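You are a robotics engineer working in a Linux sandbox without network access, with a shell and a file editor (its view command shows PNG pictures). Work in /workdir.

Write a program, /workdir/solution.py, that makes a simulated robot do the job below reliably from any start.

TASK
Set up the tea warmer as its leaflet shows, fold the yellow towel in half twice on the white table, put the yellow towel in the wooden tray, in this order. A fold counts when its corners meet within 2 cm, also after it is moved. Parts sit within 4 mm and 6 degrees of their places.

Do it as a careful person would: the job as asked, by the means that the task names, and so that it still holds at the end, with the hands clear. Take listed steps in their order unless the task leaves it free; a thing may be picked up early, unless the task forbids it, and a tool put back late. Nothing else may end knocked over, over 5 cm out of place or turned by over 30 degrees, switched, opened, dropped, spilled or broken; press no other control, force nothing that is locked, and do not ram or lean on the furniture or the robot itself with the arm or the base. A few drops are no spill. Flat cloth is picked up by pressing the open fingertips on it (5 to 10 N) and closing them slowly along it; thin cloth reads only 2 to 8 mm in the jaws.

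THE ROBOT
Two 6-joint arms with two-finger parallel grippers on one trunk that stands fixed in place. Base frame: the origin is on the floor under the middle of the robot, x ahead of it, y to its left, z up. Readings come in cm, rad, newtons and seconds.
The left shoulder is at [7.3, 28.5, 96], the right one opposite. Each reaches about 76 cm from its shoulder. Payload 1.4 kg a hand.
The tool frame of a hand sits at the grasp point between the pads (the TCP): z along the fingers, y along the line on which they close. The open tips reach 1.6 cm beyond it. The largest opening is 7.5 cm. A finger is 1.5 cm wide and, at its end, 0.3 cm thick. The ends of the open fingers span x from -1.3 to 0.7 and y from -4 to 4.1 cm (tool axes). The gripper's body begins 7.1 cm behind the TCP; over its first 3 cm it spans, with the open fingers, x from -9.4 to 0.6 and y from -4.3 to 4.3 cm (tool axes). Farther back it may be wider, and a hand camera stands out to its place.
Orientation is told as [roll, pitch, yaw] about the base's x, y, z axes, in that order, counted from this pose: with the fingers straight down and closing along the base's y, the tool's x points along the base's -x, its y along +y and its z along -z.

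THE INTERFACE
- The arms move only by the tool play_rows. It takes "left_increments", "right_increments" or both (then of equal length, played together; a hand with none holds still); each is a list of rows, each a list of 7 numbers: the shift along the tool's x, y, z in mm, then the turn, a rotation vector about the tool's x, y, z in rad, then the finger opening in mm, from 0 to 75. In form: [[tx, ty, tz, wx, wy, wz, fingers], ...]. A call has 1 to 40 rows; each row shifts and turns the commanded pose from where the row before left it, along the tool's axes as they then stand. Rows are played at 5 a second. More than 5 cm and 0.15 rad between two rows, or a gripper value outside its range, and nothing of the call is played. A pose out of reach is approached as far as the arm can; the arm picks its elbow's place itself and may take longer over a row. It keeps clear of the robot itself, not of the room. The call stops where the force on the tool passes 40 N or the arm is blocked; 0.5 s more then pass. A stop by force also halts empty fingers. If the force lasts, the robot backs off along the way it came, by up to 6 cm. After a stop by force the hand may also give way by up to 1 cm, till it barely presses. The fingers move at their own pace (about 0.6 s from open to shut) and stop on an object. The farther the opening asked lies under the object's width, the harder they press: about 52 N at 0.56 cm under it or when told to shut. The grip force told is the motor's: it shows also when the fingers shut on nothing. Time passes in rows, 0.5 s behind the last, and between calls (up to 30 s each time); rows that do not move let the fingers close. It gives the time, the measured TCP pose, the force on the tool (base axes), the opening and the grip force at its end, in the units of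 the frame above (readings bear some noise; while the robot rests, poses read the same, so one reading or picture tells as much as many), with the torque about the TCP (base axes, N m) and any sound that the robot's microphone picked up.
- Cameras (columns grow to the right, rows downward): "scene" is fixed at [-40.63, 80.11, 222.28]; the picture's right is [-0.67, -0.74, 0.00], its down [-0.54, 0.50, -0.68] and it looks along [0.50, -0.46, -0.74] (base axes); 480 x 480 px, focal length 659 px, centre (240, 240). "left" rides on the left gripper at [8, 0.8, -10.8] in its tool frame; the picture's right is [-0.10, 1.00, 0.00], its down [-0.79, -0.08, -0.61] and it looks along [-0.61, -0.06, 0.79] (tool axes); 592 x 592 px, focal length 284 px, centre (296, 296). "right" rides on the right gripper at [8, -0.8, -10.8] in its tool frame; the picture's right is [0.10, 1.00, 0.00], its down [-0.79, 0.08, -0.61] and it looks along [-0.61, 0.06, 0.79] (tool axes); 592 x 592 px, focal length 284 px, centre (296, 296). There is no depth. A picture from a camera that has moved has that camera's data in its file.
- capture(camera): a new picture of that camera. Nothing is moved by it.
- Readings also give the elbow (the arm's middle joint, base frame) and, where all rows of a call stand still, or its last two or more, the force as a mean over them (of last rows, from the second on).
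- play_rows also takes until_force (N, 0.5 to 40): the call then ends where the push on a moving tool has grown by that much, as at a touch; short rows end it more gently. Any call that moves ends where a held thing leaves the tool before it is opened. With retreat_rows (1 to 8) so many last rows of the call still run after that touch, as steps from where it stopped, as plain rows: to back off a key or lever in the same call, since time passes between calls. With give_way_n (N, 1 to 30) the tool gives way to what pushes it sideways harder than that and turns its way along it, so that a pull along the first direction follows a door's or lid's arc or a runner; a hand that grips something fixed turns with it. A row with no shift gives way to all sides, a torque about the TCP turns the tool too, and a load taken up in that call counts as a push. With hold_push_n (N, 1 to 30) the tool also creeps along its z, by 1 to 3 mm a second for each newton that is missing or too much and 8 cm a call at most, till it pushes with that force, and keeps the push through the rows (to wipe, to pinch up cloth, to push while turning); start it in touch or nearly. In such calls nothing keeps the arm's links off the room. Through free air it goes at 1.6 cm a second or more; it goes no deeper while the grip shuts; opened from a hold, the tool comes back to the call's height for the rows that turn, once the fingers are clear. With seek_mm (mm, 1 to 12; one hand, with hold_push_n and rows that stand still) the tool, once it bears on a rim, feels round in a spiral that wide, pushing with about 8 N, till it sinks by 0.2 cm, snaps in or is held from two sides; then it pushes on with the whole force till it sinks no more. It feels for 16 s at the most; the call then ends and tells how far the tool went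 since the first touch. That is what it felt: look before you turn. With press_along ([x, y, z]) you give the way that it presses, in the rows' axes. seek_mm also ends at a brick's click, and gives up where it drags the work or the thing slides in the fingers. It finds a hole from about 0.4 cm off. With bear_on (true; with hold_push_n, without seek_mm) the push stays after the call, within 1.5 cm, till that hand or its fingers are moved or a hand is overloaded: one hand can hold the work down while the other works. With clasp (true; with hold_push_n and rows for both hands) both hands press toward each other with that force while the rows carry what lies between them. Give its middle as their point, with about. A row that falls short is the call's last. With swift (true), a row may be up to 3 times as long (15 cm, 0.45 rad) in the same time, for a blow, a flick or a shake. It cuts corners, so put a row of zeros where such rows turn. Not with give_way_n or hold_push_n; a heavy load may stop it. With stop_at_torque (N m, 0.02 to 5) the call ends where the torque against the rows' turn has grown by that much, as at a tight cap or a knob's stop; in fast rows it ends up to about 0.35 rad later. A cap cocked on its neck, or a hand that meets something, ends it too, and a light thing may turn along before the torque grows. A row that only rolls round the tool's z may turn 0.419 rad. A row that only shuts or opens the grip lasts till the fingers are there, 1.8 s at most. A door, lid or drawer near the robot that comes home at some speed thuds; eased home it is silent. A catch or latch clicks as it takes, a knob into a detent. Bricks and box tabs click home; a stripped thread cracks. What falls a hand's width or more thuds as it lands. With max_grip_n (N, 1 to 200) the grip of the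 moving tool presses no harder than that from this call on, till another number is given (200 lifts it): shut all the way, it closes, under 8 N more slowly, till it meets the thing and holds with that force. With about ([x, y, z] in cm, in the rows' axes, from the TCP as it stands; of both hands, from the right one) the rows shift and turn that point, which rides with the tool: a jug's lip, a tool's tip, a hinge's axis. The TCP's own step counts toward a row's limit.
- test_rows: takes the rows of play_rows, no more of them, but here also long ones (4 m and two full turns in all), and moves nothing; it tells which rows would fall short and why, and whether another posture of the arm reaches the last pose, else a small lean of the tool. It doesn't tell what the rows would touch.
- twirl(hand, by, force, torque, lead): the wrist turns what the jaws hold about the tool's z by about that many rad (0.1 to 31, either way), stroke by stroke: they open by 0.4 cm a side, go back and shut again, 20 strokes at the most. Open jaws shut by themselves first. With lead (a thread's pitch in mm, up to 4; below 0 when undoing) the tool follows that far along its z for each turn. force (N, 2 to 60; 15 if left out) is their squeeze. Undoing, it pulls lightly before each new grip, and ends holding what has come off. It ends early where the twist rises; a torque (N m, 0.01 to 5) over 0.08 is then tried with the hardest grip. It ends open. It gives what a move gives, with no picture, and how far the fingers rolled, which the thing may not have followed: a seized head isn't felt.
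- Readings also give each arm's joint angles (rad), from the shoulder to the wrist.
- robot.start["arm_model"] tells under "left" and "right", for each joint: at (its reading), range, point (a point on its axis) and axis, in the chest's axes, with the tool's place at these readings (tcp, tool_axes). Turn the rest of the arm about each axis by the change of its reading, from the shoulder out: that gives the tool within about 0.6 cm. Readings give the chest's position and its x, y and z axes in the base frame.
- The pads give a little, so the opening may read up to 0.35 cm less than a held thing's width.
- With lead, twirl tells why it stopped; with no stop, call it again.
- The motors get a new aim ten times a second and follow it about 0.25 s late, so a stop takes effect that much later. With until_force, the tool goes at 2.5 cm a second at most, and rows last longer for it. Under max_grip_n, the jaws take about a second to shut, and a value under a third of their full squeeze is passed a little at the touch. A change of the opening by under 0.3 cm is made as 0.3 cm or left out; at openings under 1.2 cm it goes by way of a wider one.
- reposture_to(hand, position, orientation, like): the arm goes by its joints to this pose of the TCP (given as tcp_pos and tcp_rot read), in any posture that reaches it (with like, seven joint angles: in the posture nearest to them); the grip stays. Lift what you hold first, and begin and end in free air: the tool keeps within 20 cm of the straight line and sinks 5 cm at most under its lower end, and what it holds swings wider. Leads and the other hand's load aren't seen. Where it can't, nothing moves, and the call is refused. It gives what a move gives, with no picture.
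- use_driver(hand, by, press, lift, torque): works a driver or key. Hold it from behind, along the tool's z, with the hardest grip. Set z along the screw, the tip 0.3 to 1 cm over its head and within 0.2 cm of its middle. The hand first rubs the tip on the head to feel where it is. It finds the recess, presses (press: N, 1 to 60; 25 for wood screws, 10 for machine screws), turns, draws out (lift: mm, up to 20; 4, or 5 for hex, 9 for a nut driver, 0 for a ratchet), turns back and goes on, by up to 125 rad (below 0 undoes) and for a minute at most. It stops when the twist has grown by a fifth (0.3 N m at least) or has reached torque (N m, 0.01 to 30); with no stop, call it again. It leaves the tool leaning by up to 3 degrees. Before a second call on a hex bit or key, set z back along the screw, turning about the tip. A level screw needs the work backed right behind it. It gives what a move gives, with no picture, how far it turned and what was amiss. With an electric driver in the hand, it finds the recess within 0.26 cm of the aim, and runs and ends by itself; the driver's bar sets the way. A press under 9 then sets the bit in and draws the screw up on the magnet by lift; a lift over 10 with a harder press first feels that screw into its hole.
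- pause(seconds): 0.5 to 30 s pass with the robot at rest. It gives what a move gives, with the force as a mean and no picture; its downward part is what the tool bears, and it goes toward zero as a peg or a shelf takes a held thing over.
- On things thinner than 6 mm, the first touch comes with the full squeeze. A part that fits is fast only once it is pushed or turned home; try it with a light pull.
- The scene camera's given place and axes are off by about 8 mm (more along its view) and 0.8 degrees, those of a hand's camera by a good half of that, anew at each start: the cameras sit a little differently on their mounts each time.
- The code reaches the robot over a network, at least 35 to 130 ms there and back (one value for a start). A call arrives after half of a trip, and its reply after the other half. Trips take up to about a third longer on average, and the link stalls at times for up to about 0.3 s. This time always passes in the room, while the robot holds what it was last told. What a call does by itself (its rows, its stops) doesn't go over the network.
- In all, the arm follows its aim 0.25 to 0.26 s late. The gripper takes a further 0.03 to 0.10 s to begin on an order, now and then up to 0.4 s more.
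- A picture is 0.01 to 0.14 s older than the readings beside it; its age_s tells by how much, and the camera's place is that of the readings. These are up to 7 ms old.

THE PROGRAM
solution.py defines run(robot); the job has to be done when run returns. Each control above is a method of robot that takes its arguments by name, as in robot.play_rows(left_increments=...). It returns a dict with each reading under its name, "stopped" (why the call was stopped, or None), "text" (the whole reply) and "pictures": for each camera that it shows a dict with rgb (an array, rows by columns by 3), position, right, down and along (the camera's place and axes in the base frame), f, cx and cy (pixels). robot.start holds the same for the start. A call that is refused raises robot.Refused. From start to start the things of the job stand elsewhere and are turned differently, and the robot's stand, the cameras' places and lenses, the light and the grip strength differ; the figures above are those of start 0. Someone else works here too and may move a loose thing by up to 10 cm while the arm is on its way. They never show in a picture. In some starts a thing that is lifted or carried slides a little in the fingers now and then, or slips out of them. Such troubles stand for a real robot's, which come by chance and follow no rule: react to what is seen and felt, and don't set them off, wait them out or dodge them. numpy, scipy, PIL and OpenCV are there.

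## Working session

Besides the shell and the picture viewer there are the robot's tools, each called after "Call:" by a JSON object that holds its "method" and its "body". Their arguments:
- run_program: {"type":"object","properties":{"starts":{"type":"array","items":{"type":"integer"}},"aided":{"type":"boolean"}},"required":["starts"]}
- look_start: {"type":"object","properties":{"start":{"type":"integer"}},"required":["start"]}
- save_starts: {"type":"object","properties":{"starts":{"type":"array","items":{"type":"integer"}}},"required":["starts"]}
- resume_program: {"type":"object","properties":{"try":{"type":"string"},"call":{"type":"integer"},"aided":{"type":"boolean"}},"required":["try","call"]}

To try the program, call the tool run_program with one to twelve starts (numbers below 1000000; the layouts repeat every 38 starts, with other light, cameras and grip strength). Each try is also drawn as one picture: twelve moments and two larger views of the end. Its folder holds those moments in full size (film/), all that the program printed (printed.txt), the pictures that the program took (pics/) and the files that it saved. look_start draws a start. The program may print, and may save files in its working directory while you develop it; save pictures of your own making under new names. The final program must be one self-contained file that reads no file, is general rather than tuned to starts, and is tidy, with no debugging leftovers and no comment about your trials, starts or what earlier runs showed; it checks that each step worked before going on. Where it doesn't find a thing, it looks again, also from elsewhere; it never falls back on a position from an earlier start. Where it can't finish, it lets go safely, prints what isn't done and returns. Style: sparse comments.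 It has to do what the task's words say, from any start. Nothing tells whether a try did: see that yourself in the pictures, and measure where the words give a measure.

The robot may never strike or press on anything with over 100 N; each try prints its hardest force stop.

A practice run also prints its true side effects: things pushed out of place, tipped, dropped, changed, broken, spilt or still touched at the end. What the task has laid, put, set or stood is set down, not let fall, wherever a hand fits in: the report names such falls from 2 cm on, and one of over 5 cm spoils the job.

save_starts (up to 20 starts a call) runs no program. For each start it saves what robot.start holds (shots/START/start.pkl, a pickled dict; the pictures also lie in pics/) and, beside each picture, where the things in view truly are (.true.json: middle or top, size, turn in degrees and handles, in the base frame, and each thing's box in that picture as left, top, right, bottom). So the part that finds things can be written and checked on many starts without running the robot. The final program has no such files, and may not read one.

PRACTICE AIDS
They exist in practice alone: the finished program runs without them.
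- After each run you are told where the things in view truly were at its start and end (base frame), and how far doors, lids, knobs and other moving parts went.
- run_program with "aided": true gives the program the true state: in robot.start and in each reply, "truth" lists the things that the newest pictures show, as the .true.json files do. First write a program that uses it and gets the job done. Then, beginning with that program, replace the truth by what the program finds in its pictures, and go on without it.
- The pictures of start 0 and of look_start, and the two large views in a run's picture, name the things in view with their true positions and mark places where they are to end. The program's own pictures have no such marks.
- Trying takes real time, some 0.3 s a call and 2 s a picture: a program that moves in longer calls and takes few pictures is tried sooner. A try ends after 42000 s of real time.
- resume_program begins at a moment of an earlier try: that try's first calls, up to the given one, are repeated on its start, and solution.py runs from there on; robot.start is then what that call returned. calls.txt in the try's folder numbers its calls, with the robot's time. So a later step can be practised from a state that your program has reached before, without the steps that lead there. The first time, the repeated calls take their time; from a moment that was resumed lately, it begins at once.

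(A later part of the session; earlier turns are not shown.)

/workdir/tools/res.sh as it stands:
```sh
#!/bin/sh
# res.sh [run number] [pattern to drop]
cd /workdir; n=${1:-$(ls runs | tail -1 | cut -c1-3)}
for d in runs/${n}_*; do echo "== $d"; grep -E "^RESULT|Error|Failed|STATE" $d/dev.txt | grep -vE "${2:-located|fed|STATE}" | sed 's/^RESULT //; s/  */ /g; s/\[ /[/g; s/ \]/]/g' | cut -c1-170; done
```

Call:
{"method": "run_program", "body": {"starts": [39,40,41,43,46,47,52,53,54,61,69,72], "aided": true}}

```text
start 39: the program ran to its end; ended at 508 s after 367 calls; force stops 0; side effects: none; picture: runs/093_start39/film.png
truly, at the start (base frame, cm): green tea warmer middle [49.0, -24.5, 76.5], turned -45.0 degrees; tealight middle [37.5, -28.0, 74.8], turned -90.0 degrees; cross grate middle [33.6, -41.2, 74.6], turned -54.0 degrees; green teapot middle [48.4, -49.0, 78.4], turned -174.0 degrees; ginger piece middle [37.0, -22.2, 74.8], turned -85.0 degrees; steel infuser middle [52.2, -36.5, 77.0], turned -101.0 degrees; blooming tea ball middle [30.6, -19.1, 76.0], turned -87.0 degrees; green teapot lid middle [31.6, -55.9, 75.9], turned -101.0 degrees; yellow towel middle [46.5, 2.9, 74.1], its own corners [[30.4, 21.2, 74.2], [31.6, -15.0, 74.3], [61.7, -14.9, 74.1], [60.5, 21.4, 74.1]], 100% lying open; white table top [51.5, -8.0, 74.0], turned -90.0 degrees; towel tray top [45.1, 33.1, 74.5], turned 3.0 degrees; little dish middle [30.6, -19.1, 74.6], turned -87.0 degrees; lower tree half middle [40.5, -76.1, 78.7], turned -90.0 degrees; gingerbread roof middle [26.5, -80.5, 75.2], turned 0.0 degrees; gingerbread fence middle [35.5, -80.5, 76.9], turned -90.0 degrees; wooden tray middle [45.1, 33.1, 75.2], turned 3.0 degrees
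truly, at the end (base frame, cm): green tea warmer middle [49.0, -24.5, 76.5], turned -45.0 degrees; tealight middle [49.0, -24.5, 75.4], turned -90.0 degrees; cross grate middle [49.0, -24.4, 78.8], turned -45.0 degrees; green teapot middle [48.9, -24.5, 83.8], turned -135.0 degrees; green teapot lid middle [48.7, -24.5, 89.6], turned -80.0 degrees; yellow towel middle [43.7, 33.5, 75.0], its own corners [[35.6, 25.7, 75.3], [36.2, 25.8, 74.6], [35.5, 25.7, 74.7], [35.8, 25.4, 75.0]], 27% lying open; white table top [51.5, -8.0, 74.0], turned -90.0 degrees; towel tray top [45.1, 33.0, 74.5], turned 3.0 degrees; wooden tray middle [45.1, 33.0, 75.2], turned 3.0 degrees; little dish middle [30.6, -19.1, 74.6], turned -87.0 degrees; lower tree half middle [40.5, -76.1, 78.7], turned -90.0 degrees

start 40: the program ran to its end; ended at 537 s after 384 calls; force stops 0; side effects: none; picture: runs/093_start40/film.png
truly, at the start (base frame, cm): green tea warmer middle [54.0, -24.5, 76.5], turned -45.0 degrees; tealight middle [42.3, -26.7, 74.8], turned -85.0 degrees; cross grate middle [37.0, -39.5, 74.6], turned -41.0 degrees; green teapot middle [51.7, -51.4, 78.4], turned -172.0 degrees; ginger piece middle [34.2, -28.8, 74.8], turned -87.0 degrees; steel infuser middle [51.6, -36.6, 77.0], turned -94.0 degrees; blooming tea ball middle [39.9, -19.5, 76.0], turned -99.0 degrees; green teapot lid middle [35.8, -56.7, 75.9], turned -76.0 degrees; yellow towel middle [51.5, 2.9, 74.1], its own corners [[35.4, 21.2, 74.2], [36.6, -15.0, 74.3], [66.7, -14.9, 74.1], [65.5, 21.4, 74.1]], 100% lying open; white table top [56.5, -8.0, 74.0], turned -90.0 degrees; towel tray top [52.9, 33.0, 74.5], turned -1.0 degrees; little dish middle [39.9, -19.5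, 74.6], turned -99.0 degrees; teapot leaflet middle [73.9, -38.0, 85.4], turned -90.0 degrees
truly, at the end (base frame, cm): green tea warmer middle [54.0, -24.5, 76.5], turned -45.0 degrees; tealight middle [54.0, -24.6, 75.4], turned -86.0 degrees; cross grate middle [54.1, -24.5, 78.8], turned -45.0 degrees; green teapot middle [53.9, -24.8, 83.8], turned -135.0 degrees; green teapot lid middle [53.6, -24.6, 89.6], turned -56.0 degrees; yellow towel middle [52.8, 33.8, 75.0], its own corners [[45.3, 25.7, 75.4], [45.2, 25.3, 74.6], [44.3, 25.7, 74.8], [45.7, 26.2, 75.0]], 27% lying open; white table top [56.5, -8.0, 74.0], turned -90.0 degrees; towel tray top [53.0, 33.1, 74.5], turned -1.0 degrees; little dish middle [39.9, -19.5, 74.6], turned -99.0 degrees; wooden tray middle [53.0, 33.1, 75.2], turned -1.0 degrees

start 41: the program ran to its end; ended at 696 s after 574 calls; force stops 0; side effects: none; picture: runs/093_start41/film.png
truly, at the start (base frame, cm): green tea warmer middle [54.0, -14.5, 76.5], turned -45.0 degrees; tealight middle [42.5, -18.0, 74.8], turned -90.0 degrees; cross grate middle [37.4, -28.3, 74.6], turned -44.0 degrees; green teapot middle [51.9, -40.8, 78.4], turned -180.0 degrees; ginger piece middle [34.5, -17.2, 74.8], turned -96.0 degrees; steel infuser middle [58.7, -29.3, 77.0], turned -81.0 degrees; blooming tea ball middle [37.7, -10.7, 76.0], turned -82.0 degrees; green teapot lid middle [36.0, -44.1, 75.9], turned -56.0 degrees; yellow towel middle [51.5, 12.9, 74.1], its own corners [[35.4, 31.2, 74.2], [36.6, -5.0, 74.3], [66.7, -4.9, 74.1], [65.5, 31.4, 74.1]], 100% lying open; white table top [56.5, 2.0, 74.0], turned -90.0 degrees; towel tray top [53.4, 43.7, 74.5], turned -1.0 degrees; gingerbread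 roof middle [31.5, -70.5, 75.2], turned 0.0 degrees; lower tree half middle [45.5, -66.1, 78.7], turned -90.0 degrees; little dish middle [37.7, -10.7, 74.6], turned -82.0 degrees; gingerbread fence middle [40.5, -70.5, 76.9], turned -90.0 degrees; gingerbread wall middle [50.5, -70.5, 78.4], turned -90.0 degrees
truly, at the end (base frame, cm): green tea warmer middle [54.0, -14.5, 76.5], turned -45.0 degrees; tealight middle [54.0, -14.6, 75.4], turned -89.0 degrees; cross grate middle [53.9, -14.5, 78.8], turned -45.0 degrees; green teapot middle [54.2, -14.7, 83.8], turned -134.0 degrees; green teapot lid middle [54.3, -14.8, 89.6], turned -37.0 degrees; yellow towel middle [54.5, 45.3, 75.1], its own corners [[47.5, 36.9, 75.3], [47.7, 36.4, 74.6], [47.1, 36.5, 74.7], [47.2, 37.4, 75.0]], 26% lying open; white table top [56.5, 2.0, 74.0], turned -90.0 degrees; towel tray top [53.5, 43.7, 74.5], turned -1.0 degrees; wooden tray middle [53.5, 43.7, 75.2], turned -1.0 degrees; lower tree half middle [45.5, -66.1, 78.7], turned -90.0 degrees; little dish middle [37.7, -10.7, 74.6], turned -82.0 degrees; gingerbread roof middle [31.5, -70.5, 75.2], turned 0.0 degrees; gingerbread fence middle [40.5, -70.5, 76.9], turned -90.0 degrees; gingerbread wall middle [50.5, -70.5, 78.4], turned -90.0 degrees; biscuit rack middle [48.0, -70.5, 74.8], turned -90.0 degrees; pointed tree half middle [45.5, -74.9, 79.0], turned -90.0 degrees
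Stopped: the lid has shifted. Not done: make sure that the tea warmer still stands.

start 43: the program ran to its end; ended at 560 s after 416 calls; force stops 0; side effects: none; picture: runs/093_start43/film.png
truly, at the start (base frame, cm): green tea warmer middle [49.0, -24.5, 76.5], turned -45.0 degrees; tealight middle [36.1, -27.8, 74.8], turned -87.0 degrees; cross grate middle [33.9, -38.7, 74.6], turned -53.0 degrees; green teapot middle [48.0, -50.8, 78.4], turned 167.0 degrees; ginger piece middle [29.0, -27.9, 74.8], turned -104.0 degrees; steel infuser middle [48.0, -35.5, 77.0], turned -90.0 degrees; blooming tea ball middle [34.0, -21.0, 76.0], turned -88.0 degrees; green teapot lid middle [31.1, -57.7, 75.9], turned 100.0 degrees; yellow towel middle [46.5, 2.9, 74.1], its own corners [[30.4, 21.2, 74.2], [31.6, -15.0, 74.3], [61.7, -14.9, 74.1], [60.5, 21.4, 74.1]], 100% lying open; white table top [51.5, -8.0, 74.0], turned -90.0 degrees; towel tray top [46.8, 33.4, 74.5], turned -2.0 degrees; lower tree half middle [40.5, -76.1, 78.7], turned -90.0 degrees; little dish middle [34.0, -21.0, 74.6], turned -88.0 degrees; gingerbread roof middle [26.5, -80.5, 75.2], turned 0.0 degrees; gingerbread fence middle [35.5, -80.5, 76.9], turned -90.0 degrees; gingerbread wall middle [45.5, -80.5, 78.4], turned -90.0 degrees
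truly, at the end (base frame, cm): green tea warmer middle [49.0, -24.5, 76.5], turned -45.0 degrees; cross grate middle [49.0, -24.6, 78.8], turned -45.0 degrees; green teapot middle [48.9, -24.8, 83.8], turned -135.0 degrees; green teapot lid middle [49.2, -24.5, 89.6], turned 121.0 degrees; yellow towel middle [46.5, 33.7, 75.0], its own corners [[39.2, 25.5, 75.3], [38.9, 25.3, 74.6], [38.3, 25.7, 74.8], [39.2, 26.1, 75.0]], 27% lying open; white table top [51.5, -8.0, 74.0], turned -90.0 degrees; towel tray top [46.7, 33.2, 74.5], turned -2.0 degrees; little dish middle [34.0, -21.0, 74.6], turned -88.0 degrees; wooden tray middle [46.7, 33.2, 75.2], turned -2.0 degrees; lower tree half middle [40.5, -76.1, 78.7], turned -90.0 degrees; teapot leaflet middle [68.9, -38.0, 85.4], turned -90.0 degrees

start 46: the program ran to its end; ended at 957 s after 742 calls; force stops 0; side effects: none; picture: runs/093_start46/film.png
truly, at the start (base frame, cm): green tea warmer middle [59.0, -29.5, 76.5], turned -45.0 degrees; tealight middle [46.9, -35.2, 74.8], turned -94.0 degrees; cross grate middle [44.0, -43.0, 74.6], turned -45.0 degrees; green teapot middle [59.1, -52.1, 78.4], turned -179.0 degrees; ginger piece middle [39.8, -36.9, 74.8], turned -99.0 degrees; steel infuser middle [58.0, -40.5, 77.0], turned -90.0 degrees; blooming tea ball middle [40.7, -27.6, 76.0], turned -101.0 degrees; green teapot lid middle [41.6, -58.0, 75.9], turned -88.0 degrees; yellow towel middle [56.5, -2.1, 74.1], its own corners [[40.4, 16.2, 74.2], [41.6, -20.0, 74.3], [71.7, -19.9, 74.1], [70.5, 16.4, 74.1]], 100% lying open; white table top [61.5, -13.0, 74.0], turned -90.0 degrees; towel tray top [57.9, 28.1, 74.5], turned 2.0 degrees; little dish middle [40.7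, -27.6, 74.6], turned -101.0 degrees
truly, at the end (base frame, cm): green tea warmer middle [59.0, -29.5, 76.5], turned -45.0 degrees; tealight middle [59.0, -29.5, 75.4], turned -64.0 degrees; cross grate middle [59.1, -29.6, 78.8], turned -45.0 degrees; green teapot middle [58.7, -29.5, 83.8], turned 134.0 degrees; steel infuser middle [58.5, -29.5, 85.4], turned -137.0 degrees; green teapot lid middle [58.5, -29.5, 89.6], turned -70.0 degrees; yellow towel middle [53.8, -2.9, 74.1], its own corners [[39.4, 16.1, 74.2], [38.4, -19.6, 74.3], [67.3, -21.2, 74.1], [67.9, 14.1, 74.1]], 98% lying open; white table top [61.5, -13.0, 74.0], turned -90.0 degrees; towel tray top [57.9, 28.1, 74.5], turned 2.0 degrees; little dish middle [40.7, -27.6, 74.6], turned -101.0 degrees; wooden tray middle [57.9, 28.1, 75.2], turned 2.0 degrees
Stopped: cannot gather the towel. Not done: fold the towel in half; fold it in half again; put the towel in the tray; make sure that the tea warmer still stands.

start 47: the program ran to its end; ended at 574 s after 404 calls; force stops 0; side effects: none; picture: runs/093_start47/film.png
truly, at the start (base frame, cm): green tea warmer middle [49.0, -29.5, 76.5], turned -45.0 degrees; tealight middle [36.0, -32.2, 74.8], turned -97.0 degrees; cross grate middle [34.1, -46.3, 74.6], turned -30.0 degrees; green teapot middle [46.8, -52.1, 78.4], turned -175.0 degrees; ginger piece middle [30.3, -34.1, 74.8], turned -99.0 degrees; steel infuser middle [48.4, -40.7, 77.0], turned -88.0 degrees; blooming tea ball middle [33.8, -24.3, 76.0], turned -101.0 degrees; green teapot lid middle [34.3, -64.6, 75.9], turned -113.0 degrees; yellow towel middle [46.5, -2.1, 74.1], its own corners [[30.4, 16.2, 74.2], [31.6, -20.0, 74.3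], [61.7, -19.9, 74.1], [60.5, 16.4, 74.1]], 100% lying open; white table top [51.5, -13.0, 74.0], turned -90.0 degrees; towel tray top [47.6, 27.6, 74.5], turned 0.0 degrees; little dish middle [33.8, -24.3, 74.6], turned -101.0 degrees; lower tree half middle [40.5, -81.1, 78.7], turned -90.0 degrees; gingerbread roof middle [26.5, -85.5, 75.2], turned 0.0 degrees; wooden tray middle [47.6, 27.6, 75.2], turned 0.0 degrees; gingerbread fence middle [35.5, -85.5, 76.9], turned -90.0 degrees
truly, at the end (base frame, cm): green tea warmer middle [49.0, -29.5, 76.5], turned -45.0 degrees; tealight middle [48.9, -29.5, 75.4], turned -98.0 degrees; cross grate middle [48.9, -29.6, 78.8], turned -45.0 degrees; green teapot middle [48.6, -29.7, 83.8], turned -134.0 degrees; green teapot lid middle [48.5, -29.6, 89.6], turned -93.0 degrees; yellow towel middle [47.1, 28.1, 75.0], its own corners [[38.3, 21.3, 75.3], [38.5, 21.3, 74.6], [37.8, 21.5, 74.7], [38.6, 21.9, 75.0]], 26% lying open; white table top [51.5, -13.0, 74.0], turned -90.0 degrees; towel tray top [47.5, 27.5, 74.5], turned 0.0 degrees; little dish middle [33.8, -24.3, 74.6], turned -101.0 degrees; wooden tray middle [47.5, 27.5, 75.2], turned 0.0 degrees; teapot leaflet middle [68.9, -43.0, 85.4], turned -90.0 degrees

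start 52: the program ran to its end; ended at 154 s after 136 calls; force stops 0; side effects: none; picture: runs/093_start52/film.png
truly, at the start (base frame, cm): green tea warmer middle [59.0, -34.5, 76.5], turned -45.0 degrees; tealight middle [46.3, -37.3, 74.8], turned -87.0 degrees; cross grate middle [43.6, -50.5, 74.6], turned -55.0 degrees; green teapot middle [58.9, -57.0, 78.4], turned 180.0 degrees; ginger piece middle [39.8, -37.5, 74.8], turned -94.0 degrees; steel infuser middle [61.5, -45.6, 77.0], turned -91.0 degrees; blooming tea ball middle [43.3, -29.8, 76.0], turned -103.0 degrees; green teapot lid middle [43.6, -65.8, 75.9], turned -176.0 degrees; yellow towel middle [56.5, -7.1, 74.1], its own corners [[40.4, 11.2, 74.2], [41.6, -25.0, 74.3], [71.7, -24.9, 74.1], [70.5, 11.4, 74.1]], 100% lying open; white table top [61.5, -18.0, 74.0], turned -90.0 degrees; towel tray top [56.5, 23.5, 74.5], turned 0.0 degrees; little dish middle [43.3, -29.8, 74.6], turned -103.0 degrees; wooden tray middle [56.5, 23.5, 75.2], turned 0.0 degrees
truly, at the end (base frame, cm): green tea warmer middle [59.0, -34.5, 76.5], turned -45.0 degrees; tealight middle [59.0, -34.5, 75.4], turned -87.0 degrees; cross grate middle [58.9, -34.5, 78.8], turned -45.0 degrees; green teapot middle [58.8, -34.7, 83.8], turned -135.0 degrees; steel infuser middle [61.5, -45.6, 77.0], turned -91.0 degrees; blooming tea ball middle [43.3, -29.8, 76.0], turned -103.0 degrees; green teapot lid middle [43.6, -65.8, 75.9], turned -176.0 degrees; yellow towel middle [56.5, -7.1, 74.1], its own corners [[40.4, 11.2, 74.2], [41.6, -25.0, 74.3], [71.7, -24.9, 74.1], [70.5, 11.4, 74.1]], 100% lying open; white table top [61.5, -18.0, 74.0], turned -90.0 degrees; little dish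 middle [43.3, -29.8, 74.6], turned -103.0 degrees; wooden tray middle [56.5, 23.5, 75.2], turned 0.0 degrees
Stopped: the teapot has shifted. Not done: set up the tea warmer; fold the towel in half; fold it in half again; put the towel in the tray; make sure that the tea warmer still stands.

start 53: the program ran to its end; ended at 553 s after 397 calls; force stops 0; side effects: none; picture: runs/093_start53/film.png
truly, at the start (base frame, cm): green tea warmer middle [49.0, -19.5, 76.5], turned -45.0 degrees; tealight middle [35.9, -26.2, 74.8], turned -98.0 degrees; cross grate middle [33.7, -31.7, 74.6], turned -54.0 degrees; green teapot middle [48.0, -44.7, 78.4], turned 178.0 degrees; ginger piece middle [55.6, -35.0, 74.8], turned -117.0 degrees; steel infuser middle [48.7, -31.8, 77.0], turned -93.0 degrees; blooming tea ball middle [31.9, -14.3, 76.0], turned -79.0 degrees; green teapot lid middle [31.0, -49.7, 75.9], turned -86.0 degrees; yellow towel middle [46.5, 7.9, 74.1], its own corners [[30.4, 26.2, 74.2], [31.6, -10.0, 74.3], [61.7, -9.9, 74.1], [60.5, 26.4, 74.1]], 100% lying open; white table top [51.5, -3.0, 74.0], turned -90.0 degrees; towel tray top [45.9, 38.3, 74.5], turned -2.0 degrees; little dish middle [31.9, -14.3, 74.6], turned -79.0 degrees; wooden tray middle [45.9, 38.3, 75.2], turned -2.0 degrees; teapot leaflet middle [68.0, -30.7, 85.4], turned -90.0 degrees
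truly, at the end (base frame, cm): green tea warmer middle [49.0, -19.5, 76.5], turned -45.0 degrees; tealight middle [49.0, -19.5, 75.4], turned -19.0 degrees; cross grate middle [48.9, -19.5, 78.8], turned -45.0 degrees; green teapot middle [48.8, -19.7, 83.8], turned -134.0 degrees; green teapot lid middle [49.0, -19.5, 89.6], turned -66.0 degrees; yellow towel middle [45.9, 38.7, 75.0], its own corners [[38.2, 31.4, 75.4], [37.8, 30.7, 74.6], [37.1, 30.8, 74.7], [38.7, 31.3, 75.1]], 27% lying open; white table top [51.5, -3.0, 74.0], turned -90.0 degrees; towel tray top [45.9, 38.3, 74.5], turned -2.0 degrees; wooden tray middle [45.9, 38.3, 75.2], turned -2.0 degrees; little dish middle [31.9, -14.3, 74.6], turned -79.0 degrees; lower tree half middle [40.5, -71.1, 78.7], turned -90.0 degrees; gingerbread fence middle [35.5, -75.5, 76.9], turned -90.0 degrees; gingerbread roof middle [26.5, -75.5, 75.2], turned 0.0 degrees; teapot leaflet middle [68.0, -30.7, 85.4], turned -90.0 degrees; gingerbread wall middle [45.5, -75.5, 78.4], turned -90.0 degrees

start 54: the program ran to its end; ended at 668 s after 505 calls; force stops 0; side effects: none; picture: runs/093_start54/film.png
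truly, at the start (base frame, cm): green tea warmer middle [54.0, -34.5, 76.5], turned -45.0 degrees; tealight middle [41.3, -39.7, 74.8], turned -83.0 degrees; cross grate middle [38.4, -45.5, 74.6], turned -51.0 degrees; green teapot middle [53.9, -57.0, 78.4], turned 180.0 degrees; ginger piece middle [35.5, -36.8, 74.8], turned -75.0 degrees; steel infuser middle [54.9, -46.5, 77.0], turned -86.0 degrees; blooming tea ball middle [38.0, -30.0, 76.0], turned -89.0 degrees; green teapot lid middle [38.1, -63.3, 75.9], turned 47.0 degrees; yellow towel middle [51.5, -7.1, 74.1], its own corners [[35.4, 11.2, 74.2], [36.6, -25.0, 74.3], [66.7, -24.9, 74.1], [65.5, 11.4, 74.1]], 100% lying open; white table top [56.5, -18.0, 74.0], turned -90.0 degrees; towel tray top [46.8, 23.9, 74.5], turned 0.0 degrees; little dish middle [38.0, -30.0, 74.6], turned -89.0 degrees; wooden tray middle [46.8, 23.9, 75.2], turned 0.0 degrees
truly, at the end (base frame, cm): green tea warmer middle [54.0, -34.5, 76.5], turned -45.0 degrees; tealight middle [54.0, -34.5, 75.4], turned -23.0 degrees; cross grate middle [53.8, -34.5, 78.8], turned -45.0 degrees; green teapot middle [53.7, -34.8, 83.8], turned -134.0 degrees; steel infuser middle [53.8, -34.9, 85.4], turned -135.0 degrees; green teapot lid middle [53.9, -34.8, 89.6], turned 68.0 degrees; yellow towel middle [47.8, 24.6, 75.0], its own corners [[39.7, 17.1, 75.3], [39.8, 17.1, 74.6], [39.3, 17.2, 74.7], [39.6, 17.7, 75.0]], 26% lying open; white table top [56.5, -18.0, 74.0], turned -90.0 degrees; towel tray top [46.8, 24.0, 74.5], turned 0.0 degrees; little dish middle [38.0, -30.0, 74.6], turned -89.0 degrees; wooden tray middle [46.8, 24.0, 75.2], turned 0.0 degrees

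start 61: the program ran to its end; ended at 524 s after 390 calls; force stops 0; side effects: none; picture: runs/093_start61/film.png
truly, at the start (base frame, cm): green tea warmer middle [49.0, -34.5, 76.5], turned -45.0 degrees; tealight middle [37.5, -38.0, 74.8], turned -90.0 degrees; cross grate middle [33.1, -49.4, 74.6], turned -54.0 degrees; green teapot middle [48.3, -56.3, 78.4], turned -178.0 degrees; ginger piece middle [31.1, -37.3, 74.8], turned -91.0 degrees; steel infuser middle [48.0, -45.5, 77.0], turned -90.0 degrees; blooming tea ball middle [33.0, -30.5, 76.0], turned -111.0 degrees; green teapot lid middle [36.1, -68.9, 75.9], turned 130.0 degrees; yellow towel middle [46.5, -7.1, 74.1], its own corners [[30.4, 11.2, 74.2], [31.6, -25.0, 74.3], [61.7, -24.9, 74.1], [60.5, 11.4, 74.1]], 100% lying open; white table top [51.5, -18.0, 74.0], turned -90.0 degrees; towel tray top [46.5, 23.5, 74.5], turned 0.0 degrees; little dish middle [33.0, -30.5, 74.6], turned -111.0 degrees; wooden tray middle [46.5, 23.5, 75.2], turned 0.0 degrees
truly, at the end (base frame, cm): green tea warmer middle [49.0, -34.5, 76.5], turned -45.0 degrees; tealight middle [48.9, -34.6, 75.4], turned -80.0 degrees; cross grate middle [48.9, -34.6, 78.8], turned -45.0 degrees; green teapot middle [48.8, -34.8, 83.8], turned -135.0 degrees; steel infuser middle [48.9, -34.7, 85.4], turned -57.0 degrees; green teapot lid middle [49.0, -34.6, 89.6], turned 160.0 degrees; yellow towel middle [45.9, 23.6, 75.0], its own corners [[37.3, 16.2, 75.3], [37.8, 16.5, 74.6], [37.0, 16.7, 74.7], [37.2, 16.9, 75.0]], 26% lying open; white table top [51.5, -18.0, 74.0], turned -90.0 degrees; towel tray top [46.5, 23.4, 74.5], turned 0.0 degrees; little dish middle [33.0, -30.5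, 74.6], turned -111.0 degrees; wooden tray middle [46.5, 23.4, 75.2], turned 0.0 degrees

start 69: the program ran to its end; ended at 532 s after 387 calls; force stops 0; side effects: none; picture: runs/093_start69/film.png
truly, at the start (base frame, cm): green tea warmer middle [44.0, -19.5, 76.5], turned -45.0 degrees; tealight middle [32.2, -24.1, 74.8], turned -85.0 degrees; cross grate middle [28.5, -32.4, 74.6], turned -34.0 degrees; green teapot middle [44.0, -42.6, 78.4], turned 178.0 degrees; ginger piece middle [37.1, -52.1, 74.8], turned -20.0 degrees; steel infuser middle [43.2, -31.3, 77.0], turned -97.0 degrees; blooming tea ball middle [25.0, -18.0, 76.0], turned -91.0 degrees; green teapot lid middle [25.0, -51.4, 75.9], turned -178.0 degrees; yellow towel middle [41.5, 7.9, 74.1], its own corners [[25.4, 26.2, 74.2], [26.6, -10.0, 74.3], [56.7, -9.9, 74.1], [55.5, 26.4, 74.1]], 100% lying open; white table top [46.5, -3.0, 74.0], turned -90.0 degrees; towel tray top [41.5, 38.5, 74.5], turned 0.0 degrees; little dish middle [25.0, -18.0, 74.6], turned -91.0 degrees; teapot leaflet middle [63.9, -33.0, 85.4], turned -90.0 degrees; wooden tray middle [41.5, 38.5, 75.2], turned 0.0 degrees
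truly, at the end (base frame, cm): green tea warmer middle [44.0, -19.5, 76.5], turned -45.0 degrees; tealight middle [44.1, -19.5, 75.4], turned -125.0 degrees; cross grate middle [43.9, -19.5, 78.8], turned -45.0 degrees; green teapot middle [43.9, -19.7, 83.8], turned -135.0 degrees; green teapot lid middle [43.7, -19.7, 89.6], turned -158.0 degrees; yellow towel middle [42.8, 39.5, 75.0], its own corners [[34.0, 32.3, 75.3], [35.2, 31.4, 74.6], [34.6, 31.6, 74.8], [34.6, 33.0, 75.0]], 27% lying open; white table top [46.5, -3.0, 74.0], turned -90.0 degrees; towel tray top [41.5, 38.5, 74.5], turned 0.0 degrees; wooden tray middle [41.5, 38.5, 75.2], turned 0.0 degrees; little dish middle [25.0, -18.0, 74.6], turned -91.0 degrees; lower tree half middle [35.5, -71.1, 78.7], turned -90.0 degrees; teapot leaflet middle [63.9, -33.0, 85.4], turned -90.0 degrees; gingerbread fence middle [30.5, -75.5, 76.9], turned -90.0 degrees; gingerbread wall middle [40.5, -75.5, 78.4], turned -90.0 degrees; gingerbread roof middle [21.5, -75.5, 75.2], turned 0.0 degrees; biscuit rack middle [38.0, -75.5, 74.8], turned -90.0 degrees

start 72: the program ran to its end; ended at 529 s after 389 calls; force stops 0; side effects: none; picture: runs/093_start72/film.png
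truly, at the start (base frame, cm): green tea warmer middle [59.0, -14.5, 76.5], turned -45.0 degrees; tealight middle [46.7, -18.7, 74.8], turned -90.0 degrees; cross grate middle [43.4, -26.0, 74.6], turned -40.0 degrees; green teapot middle [58.9, -37.0, 78.4], turned 180.0 degrees; ginger piece middle [47.7, -27.3, 74.8], turned -78.0 degrees; steel infuser middle [58.0, -25.5, 77.0], turned -90.0 degrees; blooming tea ball middle [45.4, -9.0, 76.0], turned -86.0 degrees; green teapot lid middle [42.7, -44.3, 75.9], turned 121.0 degrees; yellow towel middle [56.5, 12.9, 74.1], its own corners [[40.4, 31.2, 74.2], [41.6, -5.0, 74.3], [71.7, -4.9, 74.1], [70.5, 31.4, 74.1]], 100% lying open; white table top [61.5, 2.0, 74.0], turned -90.0 degrees; towel tray top [54.1, 43.7, 74.5], turned 1.0 degrees; little dish middle [45.4, -9.0, 74.6], turned -86.0 degrees; gingerbread roof middle [36.5, -70.5, 75.2], turned 0.0 degrees; lower tree half middle [50.5, -66.1, 78.7], turned -90.0 degrees; gingerbread fence middle [45.5, -70.5, 76.9], turned -90.0 degrees; pointed tree half middle [50.5, -74.9, 79.0], turned -90.0 degrees
truly, at the end (base frame, cm): green tea warmer middle [59.0, -14.5, 76.5], turned -45.0 degrees; cross grate middle [58.9, -14.4, 78.8], turned -45.0 degrees; green teapot middle [59.0, -14.8, 83.8], turned -135.0 degrees; green teapot lid middle [58.9, -14.6, 89.6], turned 141.0 degrees; yellow towel middle [54.2, 45.0, 75.0], its own corners [[47.7, 36.1, 75.4], [48.1, 35.7, 74.6], [47.3, 35.7, 74.8], [47.5, 36.4, 75.1]], 27% lying open; white table top [61.5, 2.0, 74.0], turned -90.0 degrees; towel tray top [54.1, 43.9, 74.5], turned 0.0 degrees; wooden tray middle [54.1, 43.9, 75.2], turned 0.0 degrees; gingerbread roof middle [36.5, -70.5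, 75.2], turned 0.0 degrees; lower tree half middle [50.5, -66.1, 78.7], turned -90.0 degrees; gingerbread fence middle [45.5, -70.5, 76.9], turned -90.0 degrees; little dish middle [45.4, -9.0, 74.6], turned -86.0 degrees
```

```bash
cd /workdir && for d in runs/093_*; do echo "== $d"; grep -E "^TRUTH" $d/dev.txt | sed -n '3p;5p;7p' | sed 's/TRUTH.*teapo/T/; s/ginge[^|]*|//' | tr '\n' ';'; echo; sed -n '/== step teapot/,$p' $d/dev.txt | grep -E "PLACED|^!|SLIPPED|LOST" | sed 's/  */ /g; s/\[ /[/g; s/PLACED //; s/teapot/pot/; s/infuser/inf/' | awk '{print $1,$2,$3,$4}' | tr '\n' ';'; echo; done
```

```text
== runs/093_start39
T:0.0,0.1,-0.0 y0;T:0.0,0.1,-0.0 y0 |  infus:-0.1,0.1,0.0;T:0.0,0.1,-0.0 y0 |  infus:-0.2,0.0,0.0 | ball:-0.1,0.0,0.3 t3 | lid:-0.3,0.0,0.1;
pot [0.03 0.1 0.04;pot [0.03 0.1 0.04;inf [-0.12 0.08 0.11;inf [-0.12 0.07 0.06;lid [0.01 -0.02 0.03;pot [-0.07 0.06 0.03;lid [-0.15 -0.06 0.05;
== runs/093_start40
T:0.0,-0.2,-0.0 y0;T:0.0,-0.2,-0.0 y0 |  infus:-0.1,-0.1,0.0;T:0.0,-0.2,-0.0 y0 |  infus:-0.2,-0.1,0.0 | ball:-0.2,0.0,0.3 t5 | lid:-0.4,-0.1,0.1;
pot [0. -0.23 0.01;pot [0.01 -0.24 0.01;inf [-0.09 0.08 0.04;inf [-0.11 0.07 0.05;lid [0.11 -0.03 0.05;pot [-0.13 -0.31 0.04;lid [0.07 -0.03 0.05;
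== runs/093_start41
T:0.1,-0.2,-0.0 y1;T:0.1,-0.2,-0.0 y1 |  infus:0.1,-0.1,0.0;T:0.3,-0.1,-0.0 y1 |  infus:0.4,-0.3,0.0 | ball:-0.3,-0.1,0.3 t25 | lid:0.3,-0.3,0.1;
pot [0.2 -0.09 0.01;pot [0.18 -0.19 0.02;inf [0.05 -0.05 0.1;inf [0.04 -0.03 0.07;lid [0.22 0.16 0.59;! not seated lid;lid [-0.56 -0.1 0.15;! not seated lid;lid [-0.26 -0.18 -0.1;pot [0.21 -0.2 0.02;lid [-0.5 -0.16 0.02;
== runs/093_start43
T:0.0,-0.2,-0.0 y1;T:0.0,-0.2,-0.0 y0 |  infus:0.2,0.0,0.0;T:0.0,-0.2,-0.0 y0 |  infus:0.2,0.0,0.0 | ball:-0.1,-0.1,0.3 t1 | lid:0.2,0.0,0.1;
pot [0.06 -0.15 -0.02;pot [0.06 -0.19 0.01;inf [0.2 0.11 0.16;inf [0.15 0.12 0.09;lid [0.26 0.08 0.08;pot [-0.01 -0.25 -0.02;lid [0.26 0.08 0.04;
== runs/093_start46
T:-0.2,-0.0,-0.0 y-1;T:-0.2,-0.0,-0.0 y-1 |  infus:-0.1,0.0,0.0;T:-0.2,-0.1,-0.0 y-1 |  infus:-0.5,0.0,0.0 | ball:-1.1,0.5,0.3 t17 | lid:-0.5,0.0,0.1;
pot [-0.18 -0.05 0.02;pot [-0.2 0. 0.04;inf [-0. 0.01 0.07;inf [-0.03 0.01 0.06;lid [-0.07 0.01 -0.26;
== runs/093_start47
T:-0.3,-0.1,-0.0 y1;T:-0.3,-0.1,-0.0 y1 |  infus:-0.5,0.0,0.0;T:-0.3,-0.1,-0.0 y1 |  infus:-0.5,0.0,0.0 | ball:-0.7,0.1,0.3 t1 | lid:-0.5,-0.1,0.1;
pot [-0.17 -0.06 0.;pot [-0.18 -0.12 0.;inf [-0.45 0.04 0.14;inf [-0.47 0.07 0.05;lid [0.08 -0.01 -0.02;pot [-0.29 -0.04 -0.;lid [-0.08 -0.02 0.07;
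== runs/093_start52
T:-0.1,-0.1,-0.0 y0;
pot [-0.04 -0.08 0.02;! unseen pot ;pot [-0.75 -0.54 0.01;
== runs/093_start53
T:-0.1,-0.1,-0.0 y1;T:-0.1,-0.1,-0.0 y1 |  infus:0.1,0.0,0.0;T:-0.1,-0.1,-0.0 y1 |  infus:0.1,0.0,0.0 | ball:0.0,-0.1,0.3 t1 | lid:0.0,0.0,0.1;
LOST pot [46.3 -45.63];LOST ball [32.75 -14.31];pot [-0.1 -0.14 0.04;pot [-0.08 -0.12 0.04;inf [0.09 0.03 0.18;inf [0.06 -0.01 0.12;lid [-0.05 0. 0.02;pot [-0.02 -0.28 0.02;lid [0.15 0.01 0.;
== runs/093_start54
T:-0.2,-0.2,-0.0 y1;T:-0.2,-0.2,-0.0 y1 |  infus:-0.3,-0.4,0.0;T:-0.2,-0.2,-0.0 y1 |  infus:-0.2,-0.4,0.0 | ball:-0.1,-0.3,0.3 t1 | lid:-0.1,-0.3,0.1;
pot [-0.04 -0.13 0.01;pot [-0.09 -0.21 0.01;SLIPPED inf [0.96 -12.14;SLIPPED inf [0.28 -11.53;inf [-0.16 -0.27 0.08;inf [-0.22 -0.32 0.07;SLIPPED lid [-15.77 -28.41;SLIPPED lid [-15.91 -28.92;lid [-0.02 0.02 0.11;pot [-0.17 -0.16 0.05;lid [0. -0.07 0.02;
== runs/093_start61
T:-0.1,-0.2,-0.0 y0;T:-0.1,-0.2,-0.0 y0 |  infus:-0.1,-0.2,0.0;T:-0.1,-0.2,-0.0 y0 |  infus:-0.1,-0.2,0.0 | ball:-0.1,-0.2,0.3 t1 | lid:0.0,-0.1,0.1;
pot [0.01 -0.07 -0.04;pot [-0.03 -0.18 -0.01;SLIPPED inf [-1.55 -10.82;inf [-0.13 -0.09 0.16;inf [-0.13 -0.14 0.06;lid [0.09 0.02 0.06;pot [-0.16 -0.2 -0.;lid [0.04 -0.02 0.05;
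== runs/093_start69
T:0.0,-0.1,-0.0 y0;T:0.0,-0.1,-0.0 y0 |  infus:-0.1,-0.1,0.0;T:0.0,-0.1,-0.0 y0 |  infus:-0.2,-0.2,0.0 | ball:-0.3,-0.1,0.3 t2 | lid:-0.3,-0.2,0.1;
pot [0.04 -0.12 -0.;pot [0.04 -0.17 0.01;inf [-0.16 -0.01 0.21;inf [-0.22 -0.07 0.15;lid [0.14 0.07 0.06;pot [0.03 -0.18 -0.04;lid [0.33 0.11 -0.01;
== runs/093_start72
T:0.1,-0.2,-0.0 y0;T:0.1,-0.2,-0.0 y0 |  infus:-0.2,-0.2,0.0;T:0.1,-0.2,-0.0 y0 |  infus:-0.2,-0.2,0.0 | ball:-0.2,-0.2,0.3 t1 | lid:-0.1,-0.1,0.1;
LOST pot [59.23 -36.85];pot [0.11 -0.24 -0.01;pot [0.04 -0.26 0.04;inf [-0.07 -0.06 -0.;inf [-0.16 -0.07 0.03;lid [-0.04 0.03 0.07;pot [-0. -0.31 0.06;lid [-0.01 0. 0.05;
```

```bash
cd /workdir && tools/res.sh 093 "located|fed|STATE|miss|jut|touched|under|drawn|start tip|in tip|shut tip|far corner|overhang|released|stroked|slid|taken|on rim|inside|tail|in tray|strip|folded|ends|raise|turned" | cut -c1-140
```

```text
== runs/093_start39
params 0 None
held [0.19, 0.19] seen [0.2 0.3] true [0.6 -0.5] span [25.1 24.9] y [-0.5 -0.7]
fold1 # 279 0-3 [-0.1 0.3 -1.3] 1-2 [-0.3 0.4] top 3.0
landed [0. -0.2 1.5] [9.1 -3.2 8.6 -2.8 9. -3.3 9.3 -3.]
fold2 # 316 0-3 [-0.2 -0.2 0.5] 1-2 [-0.4 0.5] flap [0.4 -0.05] max 1.1 top 3.4
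end # 359 0-3 [-0.2 0.3 0.3] 1-2 [0.7 0.1] flap [-0.15 -0.2] max 0.9 top 3.1
== runs/093_start40
params 19 None
held [0.2, 0.2] seen [0. 0.1] true [0.8 -0.1] span [25. 25.2] y [0.8 0.6]
fold1 # 294 0-3 [0. 0.7 -2.] 1-2 [0.1 0.8] top 3.2
landed [0.1 -0.1 1.8] [8.3 -4.8 8.6 -5. 8.5 -5.9 8.5 -4.4]
fold2 # 333 0-3 [-0.2 -0.4 0.3] 1-2 [0.1 0.9] flap [-0.05 0.85] max 1.6 top 3.6
end # 376 0-3 [-0.4 -0.5 0.4] 1-2 [0.9 -0.4] flap [0.75 0.45] max 1.5 top 4.4
== runs/093_start41
params 11 None
held [0.19, 0.19] seen [0. 0.6] true [1.1 -0.7] span [24.8 25.4] y [0.6 0.5]
fold1 # 485 0-3 [0. 0.4 -1.5] 1-2 [-0.5 0.4] top 3.0
landed [0. -0.1 1.5] [8.3 -3.9 8.2 -4. 8.7 -4.4 8.2 -3.9]
fold2 # 524 0-3 [0.1 0. 0.4] 1-2 [-0.5 0.4] flap [-0.2 0.3] max 0.9 top 4.1
end # 567 0-3 [0.3 -0.5 0.3] 1-2 [0.6 -0.1] flap [-0.05 0.7] max 1.2 top 4.5
<run_path>.Failed: the lid has shifted
== runs/093_start43
params 2 {'second_fold': {'hold': 11.2, 'h': 9}}
held [0.19, 0.22] seen [0.1 0.4] true [0.9 -0.4] span [24.8 24.9] y [1.1 1.]
fold1 # 335 0-3 [0.1 0.7 -1.6] 1-2 [0.2 0.6] top 3.5
landed [0. -0.3 1.5] [10.4 -4.2 10.1 -4.7 9.9 -5.3 10.2 -4.2]
fold2 # 364 0-3 [0.2 0. 0.3] 1-2 [0.2 0.6] flap [0.3 0.8] max 1.3 top 2.9
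end # 408 0-3 [0. -0.6 0.3] 1-2 [0.6 -0.4] flap [0.6 0.3] max 1.0 top 3.6
== runs/093_start46
params 36 None
held [0.18, 0.19] seen [0.2 inf] true [1.1 -0.1] span [25.1 24.8] y [0.1 -0.2]
 flattened [28.9 29.] 0.9
held [0.18, 0.19] seen [0.1 inf] true [1. -0.] span [25. 25.3] y [0.7 0.4]
 flattened [28.8 28.8] 1.1
held [0.18, 0.18] seen [0.1 inf] true [1. -0.1] span [24.9 25.5] y [0.9 0.5]
 flattened [28.9 28.4] 1.0
held [0.19, 0.18] seen [0.3 inf] true [1.3 0.1] span [24.5 25.3] y [0.1 -0.3]
 flattened [28.8 28.8] 1.1
held [0.18, 0.19] seen [0.1 inf] true [1.2 0.] span [25. 25.3] y [0.6 0.3]
 flattened [28.8 28.6] 1.0
held [0.18, 0.18] seen [0.7 3.2] true [1.4 -0.] span [24.6 25.4] y [1. 0.5]
 flattened [28.5 28.9] 1.2
<run_path>.Failed: cannot gather the towel
== runs/093_start47
params 14 {'second_fold': {'hold': 10.4, 'h': 9}}
held [0.22, 0.18] seen [0.2 0.4] true [0.6 -0.5] span [24.7 25.4] y [0.9 0.9]
fold1 # 316 0-3 [0. 0.1 -1.7] 1-2 [-0.2 0.5] top 3.1
landed [0. -0.3 1.5] [9.3 -4.2 9.4 -3.9 9.6 -4.5 9.5 -3.7]
fold2 # 353 0-3 [-0.2 -0.5 0.4] 1-2 [-0.2 0.6] flap [-0.1 0.25] max 0.9 top 3.7
end # 396 0-3 [-0.3 -0.6 0.3] 1-2 [0.7 -0.2] flap [0.3 0.2] max 0.9 top 4.4
== runs/093_start52
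params 10 None
<run_path>.Failed: the teapot has shifted
== runs/093_start53
params 31 {'second_fold': {'hold': 11.2, 'h': 8}}
held [0.18, 0.2] seen [0.2 0.2] true [1.6 1.5] span [24.8 25.1] y [1.7 1.5]
fold1 # 313 0-3 [-0.2 1.8 -1.9] 1-2 [-0.1 0.7] top 3.7
landed [-0. -0.1 1.7] [9.5 -4.2 9.8 -4.7 9.9 -5.3 9.7 -3.6]
fold2 # 342 0-3 [-0.2 -0.6 0.3] 1-2 [-0.1 0.6] flap [-0.25 1.1] max 1.8 top 3.1
end # 389 0-3 [-0.5 0.1 0.3] 1-2 [0.7 -0.1] flap [1. 0.6] max 1.7 top 2.9
== runs/093_start54
params 6 None
held [0.19, 0.19] seen [0.4 0.6] true [1.1 -0.6] span [24.6 25.5] y [0.2 0.2]
fold1 # 412 0-3 [0.1 -0.3 -1.6] 1-2 [-0.2 0.4] top 3.1
landed [0. -0.2 1.6] [8.3 -4.3 8.6 -4.1 8.7 -4.6 8.4 -4.3]
fold2 # 452 0-3 [-0.1 0. 0.4] 1-2 [-0.1 0.5] flap [-0.3 0.05] max 1.0 top 4.0
end # 497 0-3 [0.1 -0.6 0.3] 1-2 [0.5 -0.1] flap [0.1 0.25] max 0.7 top 4.5
== runs/093_start61
params 12 None
held [0.2, 0.2] seen [0.1 0.2] true [0.8 -0.3] span [24.9 25.2] y [1.1 0.9]
fold1 # 308 0-3 [-0.2 1.5 -1.9] 1-2 [-0.2 0.8] top 4.3
landed [0.1 -0.1 1.6] [8.5 -4.2 8.4 -3.5 8.6 -4.3 8.6 -4.1]
fold2 # 336 0-3 [-0.1 -0.1 0.3] 1-2 [-0.2 0.8] flap [0.05 -0.25] max 1.0 top 4.1
end # 382 0-3 [0.1 -0.7 0.3] 1-2 [0.8 -0.2] flap [-0.15 -0.05] max 0.9 top 4.5
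== runs/093_start69
params 20 None
held [0.19, 0.21] seen [0.2 0.2] true [0.4 -0.3] span [24.9 25.1] y [0.5 0.3]
fold1 # 290 0-3 [0.1 0. -1.3] 1-2 [0. 0.5] top 3.2
landed [0. -0.2 1.6] [7.8 -3.1 8.5 -2. 8.5 -2.6 8. -2.3]
fold2 # 330 0-3 [-0.2 -0.8 0.3] 1-2 [0. 0.6] flap [-0.6 -0.4] max 1.5 top 2.8
end # 379 0-3 [-0.6 -0.7 0.3] 1-2 [0.6 -0.2] flap [-0.6 1.15] max 1.8 top 3.3
== runs/093_start72
params 11 None
held [0.18, 0.21] seen [0.1 0.1] true [0.9 0.3] span [24.9 25.5] y [0.3 0.1]
fold1 # 297 0-3 [-0.1 0.3 -1.5] 1-2 [0. 0.6] top 3.4
landed [0.3 -0.2 1.7] [8. -4.4 8.3 -4.2 8.2 -4.9 8. -4.4]
fold2 # 337 0-3 [0. 0.1 0.2] 1-2 [0.1 0.7] flap [-0.25 0.1] max 0.8 top 3.7
end # 381 0-3 [0.2 -0.3 0.3] 1-2 [0.8 0.] flap [-0.1 0.55] max 1.0 top 3.6
```

```bash
cd /workdir && sed -n '/== step ginger/,$p' runs/093_start52/dev.txt | grep -vE "^  #[0-9]+ (capture|test)" | cut -c1-150 | tail -22; sed -n '/== step lid/,/TRUTH/p' runs/093_start41/dev.txt | grep -E "hover|down|PLACED|capture" | cut -c1-70 | tr '\n' ';' | sed "s/{'camera': 'right'}//g; s/  */ /g; s/capture [0-9.]*s//g" 
```

```text
     met warme:0.84/68 teapo:0.32/284 infus:1.00/123 lost ['grate']
! unseen teapot
  #133 t149 r n5 [ 60.06 -34.45  96.39] [  0. -32.  -1.] F [-3.5, -0.9, -2.0] w 1.52 0.1    1.1s
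   travel right [ 60.15 -33.93  96.07] 0 height 96.1 miss [0.13 0.75 0.45]
     wide infuser 0.26 1.0
     met warme:0.70/10 teapo:0.89/247 infus:1.00/148  
   PLACED teapot [-0.75 -0.54  0.01  0.18  0.33]
Traceback (most recent call last):
  File "solution.py", line 2078, in run
    steps[0][1]()
    ~~~~~~~~~~~^^
  File "solution.py", line 1331, in set_up
    self.place(self.things[name])
    ~~~~~~~~~~^^^^^^^^^^^^^^^^^^^
  File "solution.py", line 1318, in place
    raise Failed('the %s has shifted' % STEPS[thing.name].base)
<run_path>.Failed: the teapot has shifted

  #135 t151 l n5 [27.13 40.05 98.88] [  0. -10.  -0.] F [0.7, 0.1, 0.4] w 7.52 0.1    1.0s
   travel left [27. 40. 99.] 0 height 99.0 miss [-0.13 -0.05  0.12]
  #136 t154 r n11 [ 26.95 -40.52  98.82] [ -1. -13.  -0.] F [0.5, 0.0, -0.1] w 1.52 0.0    1.5s
   travel right [ 27. -40.  99.] 0 height 99.0 miss [-0.01 -0.07  0.21]
 #197 ; #199 ; #201 ; #203 ; #205 ; #207 ; #209 ; #211 ; hover [-0.01 -0.03 1.56 0. 0.24]; #213 ; hover [0.06 0.1 1.23 0. 0.05]; #215 ; hover [-0.02 0.24 1.14 0. 0.17]; #218 ; hover [-0.03 0.17 1.47 0. 0.38]; #221 ; hover [-0.02 -0.01 1.02 0. 0.44]; #223 ; #225 ; down [-0.43 0.54 0.62 0. 0.98] drop 0.0 None; #227 ; hover [-0.25 0.27 0.45 0. 1.91]; #230 ; hover [-0.44 -0.98 0.97 0. 0.71]; #234 ; hover [-0.14 -0.05 1.4 0. 0.93]; #237 ; hover [ 0.05 -0.01 1.22 0. 0.38]; #239 ; #241 ; down [ 0.55 -0.18 0.73 0. 1.12] drop 0.0 None; #243 ; hover [-0. -0.12 0.82 0. 0.32]; #247 ; hover [-0.05 0.06 1.24 0. 0.36]; #249 ; #251 ; down [0.06 0.12 0.76 0. 1.14] drop 0.0 None; #253 ; hover [0.02 0.12 0.82 0. 0.74]; #257 ; hover [-0.03 0.06 1.35 0. 1.05]; #259 ; #261 ; down [0.17 0.14 0.67 0. 1.26] drop 0.0 None; #265 ; PLACED lid [0.22 0.16 0.59 0. 9.44]; #268 ; #270 ; #272 ; #275 ; #277 ; #279 ; #281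 ; #283 ; hover [-0.17 -0.08 2.18 0. 2.12]; #287 ; hover [-0.22 0. 1. 0. 0.52]; #291 ; hover [-0.36 0.02 1.65 0. 0.79]; #295 ; hover [-0.34 -0.03 1.4 0. 0.55]; #299 ; hover [-0.28 -0.03 1.7 0. 0.86]; #304 ; #306 ; down [-0.32 -0.13 0.16 0. 0.23] drop 0.0 None; #308 ; hover [-0.33 -0.08 0.15 0. 0.1 ]; #312 ; hover [-0.01 0. 0.77 0. 1. ]; #314 ; #316 ; down [0.07 0.01 0.76 0. 1.46] drop 0.0 None; #318 ; hover [0.06 0.03 0.74 0. 1.44]; #320 ; #322 ; down [0.09 0.04 0.73 0. 0.92] drop 0.0 None; #324 ; hover [0.09 0.04 0.75 0. 0.75]; #328 ; hover [-0.74 -0.26 0.11 0. 1.09]; #332 ; hover [-0.79 -0.17 0.79 0. 0.16]; #336 ; hover [-0.86 -0.19 0.72 0. 0.1 ]; #340 ; hover [-0.89 -0.2 0.79 0. 0.05]; #345 ; down [-0.68 -0.15 0.16 0. 0.2 ] drop 0.0 None; #349 ; PLACED lid [-0.56 -0.1 0.15 0. 0.45]; #352 ; #354 ; #356 ; #358 ; #360 ; #362 ; #364 ; #366 ; hover [-0.04 0.02 1.39 0. 1.27]; #368 ; #370 ; down [ 0.2 -0.04 0.73 0. 0.76] drop 0.0 None; #372 ; hover [-0.47 -0.2 0.56 0. 1.97]; #376 ; hover [-0.11 0.05 1.08 0. 0.46]; #379 ; hover [0.05 0.18 1.08 0. 0.91]; #383 ; hover [ 0.02 -0.08 1.15 0. 0.03]; #385 ; #387 ; down [-0.06 -0.05 0.89 0. 1.86] drop 0.0 None; #389 ; hover [-0.03 0.01 0.93 0. 1.36]; #391 ; #393 ; down [0.51 0.15 0.82 0. 1.94] drop 0.0 None; #395 ; hover [-0.06 0.02 0.91 0. 0.59]; #397 ; #399 ; down [0.28 0.1 0.84 0. 1.67] drop 0.0 None; #403 ; PLACED lid [-0.26 -0.18 -0.1 0. 0.85];
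```

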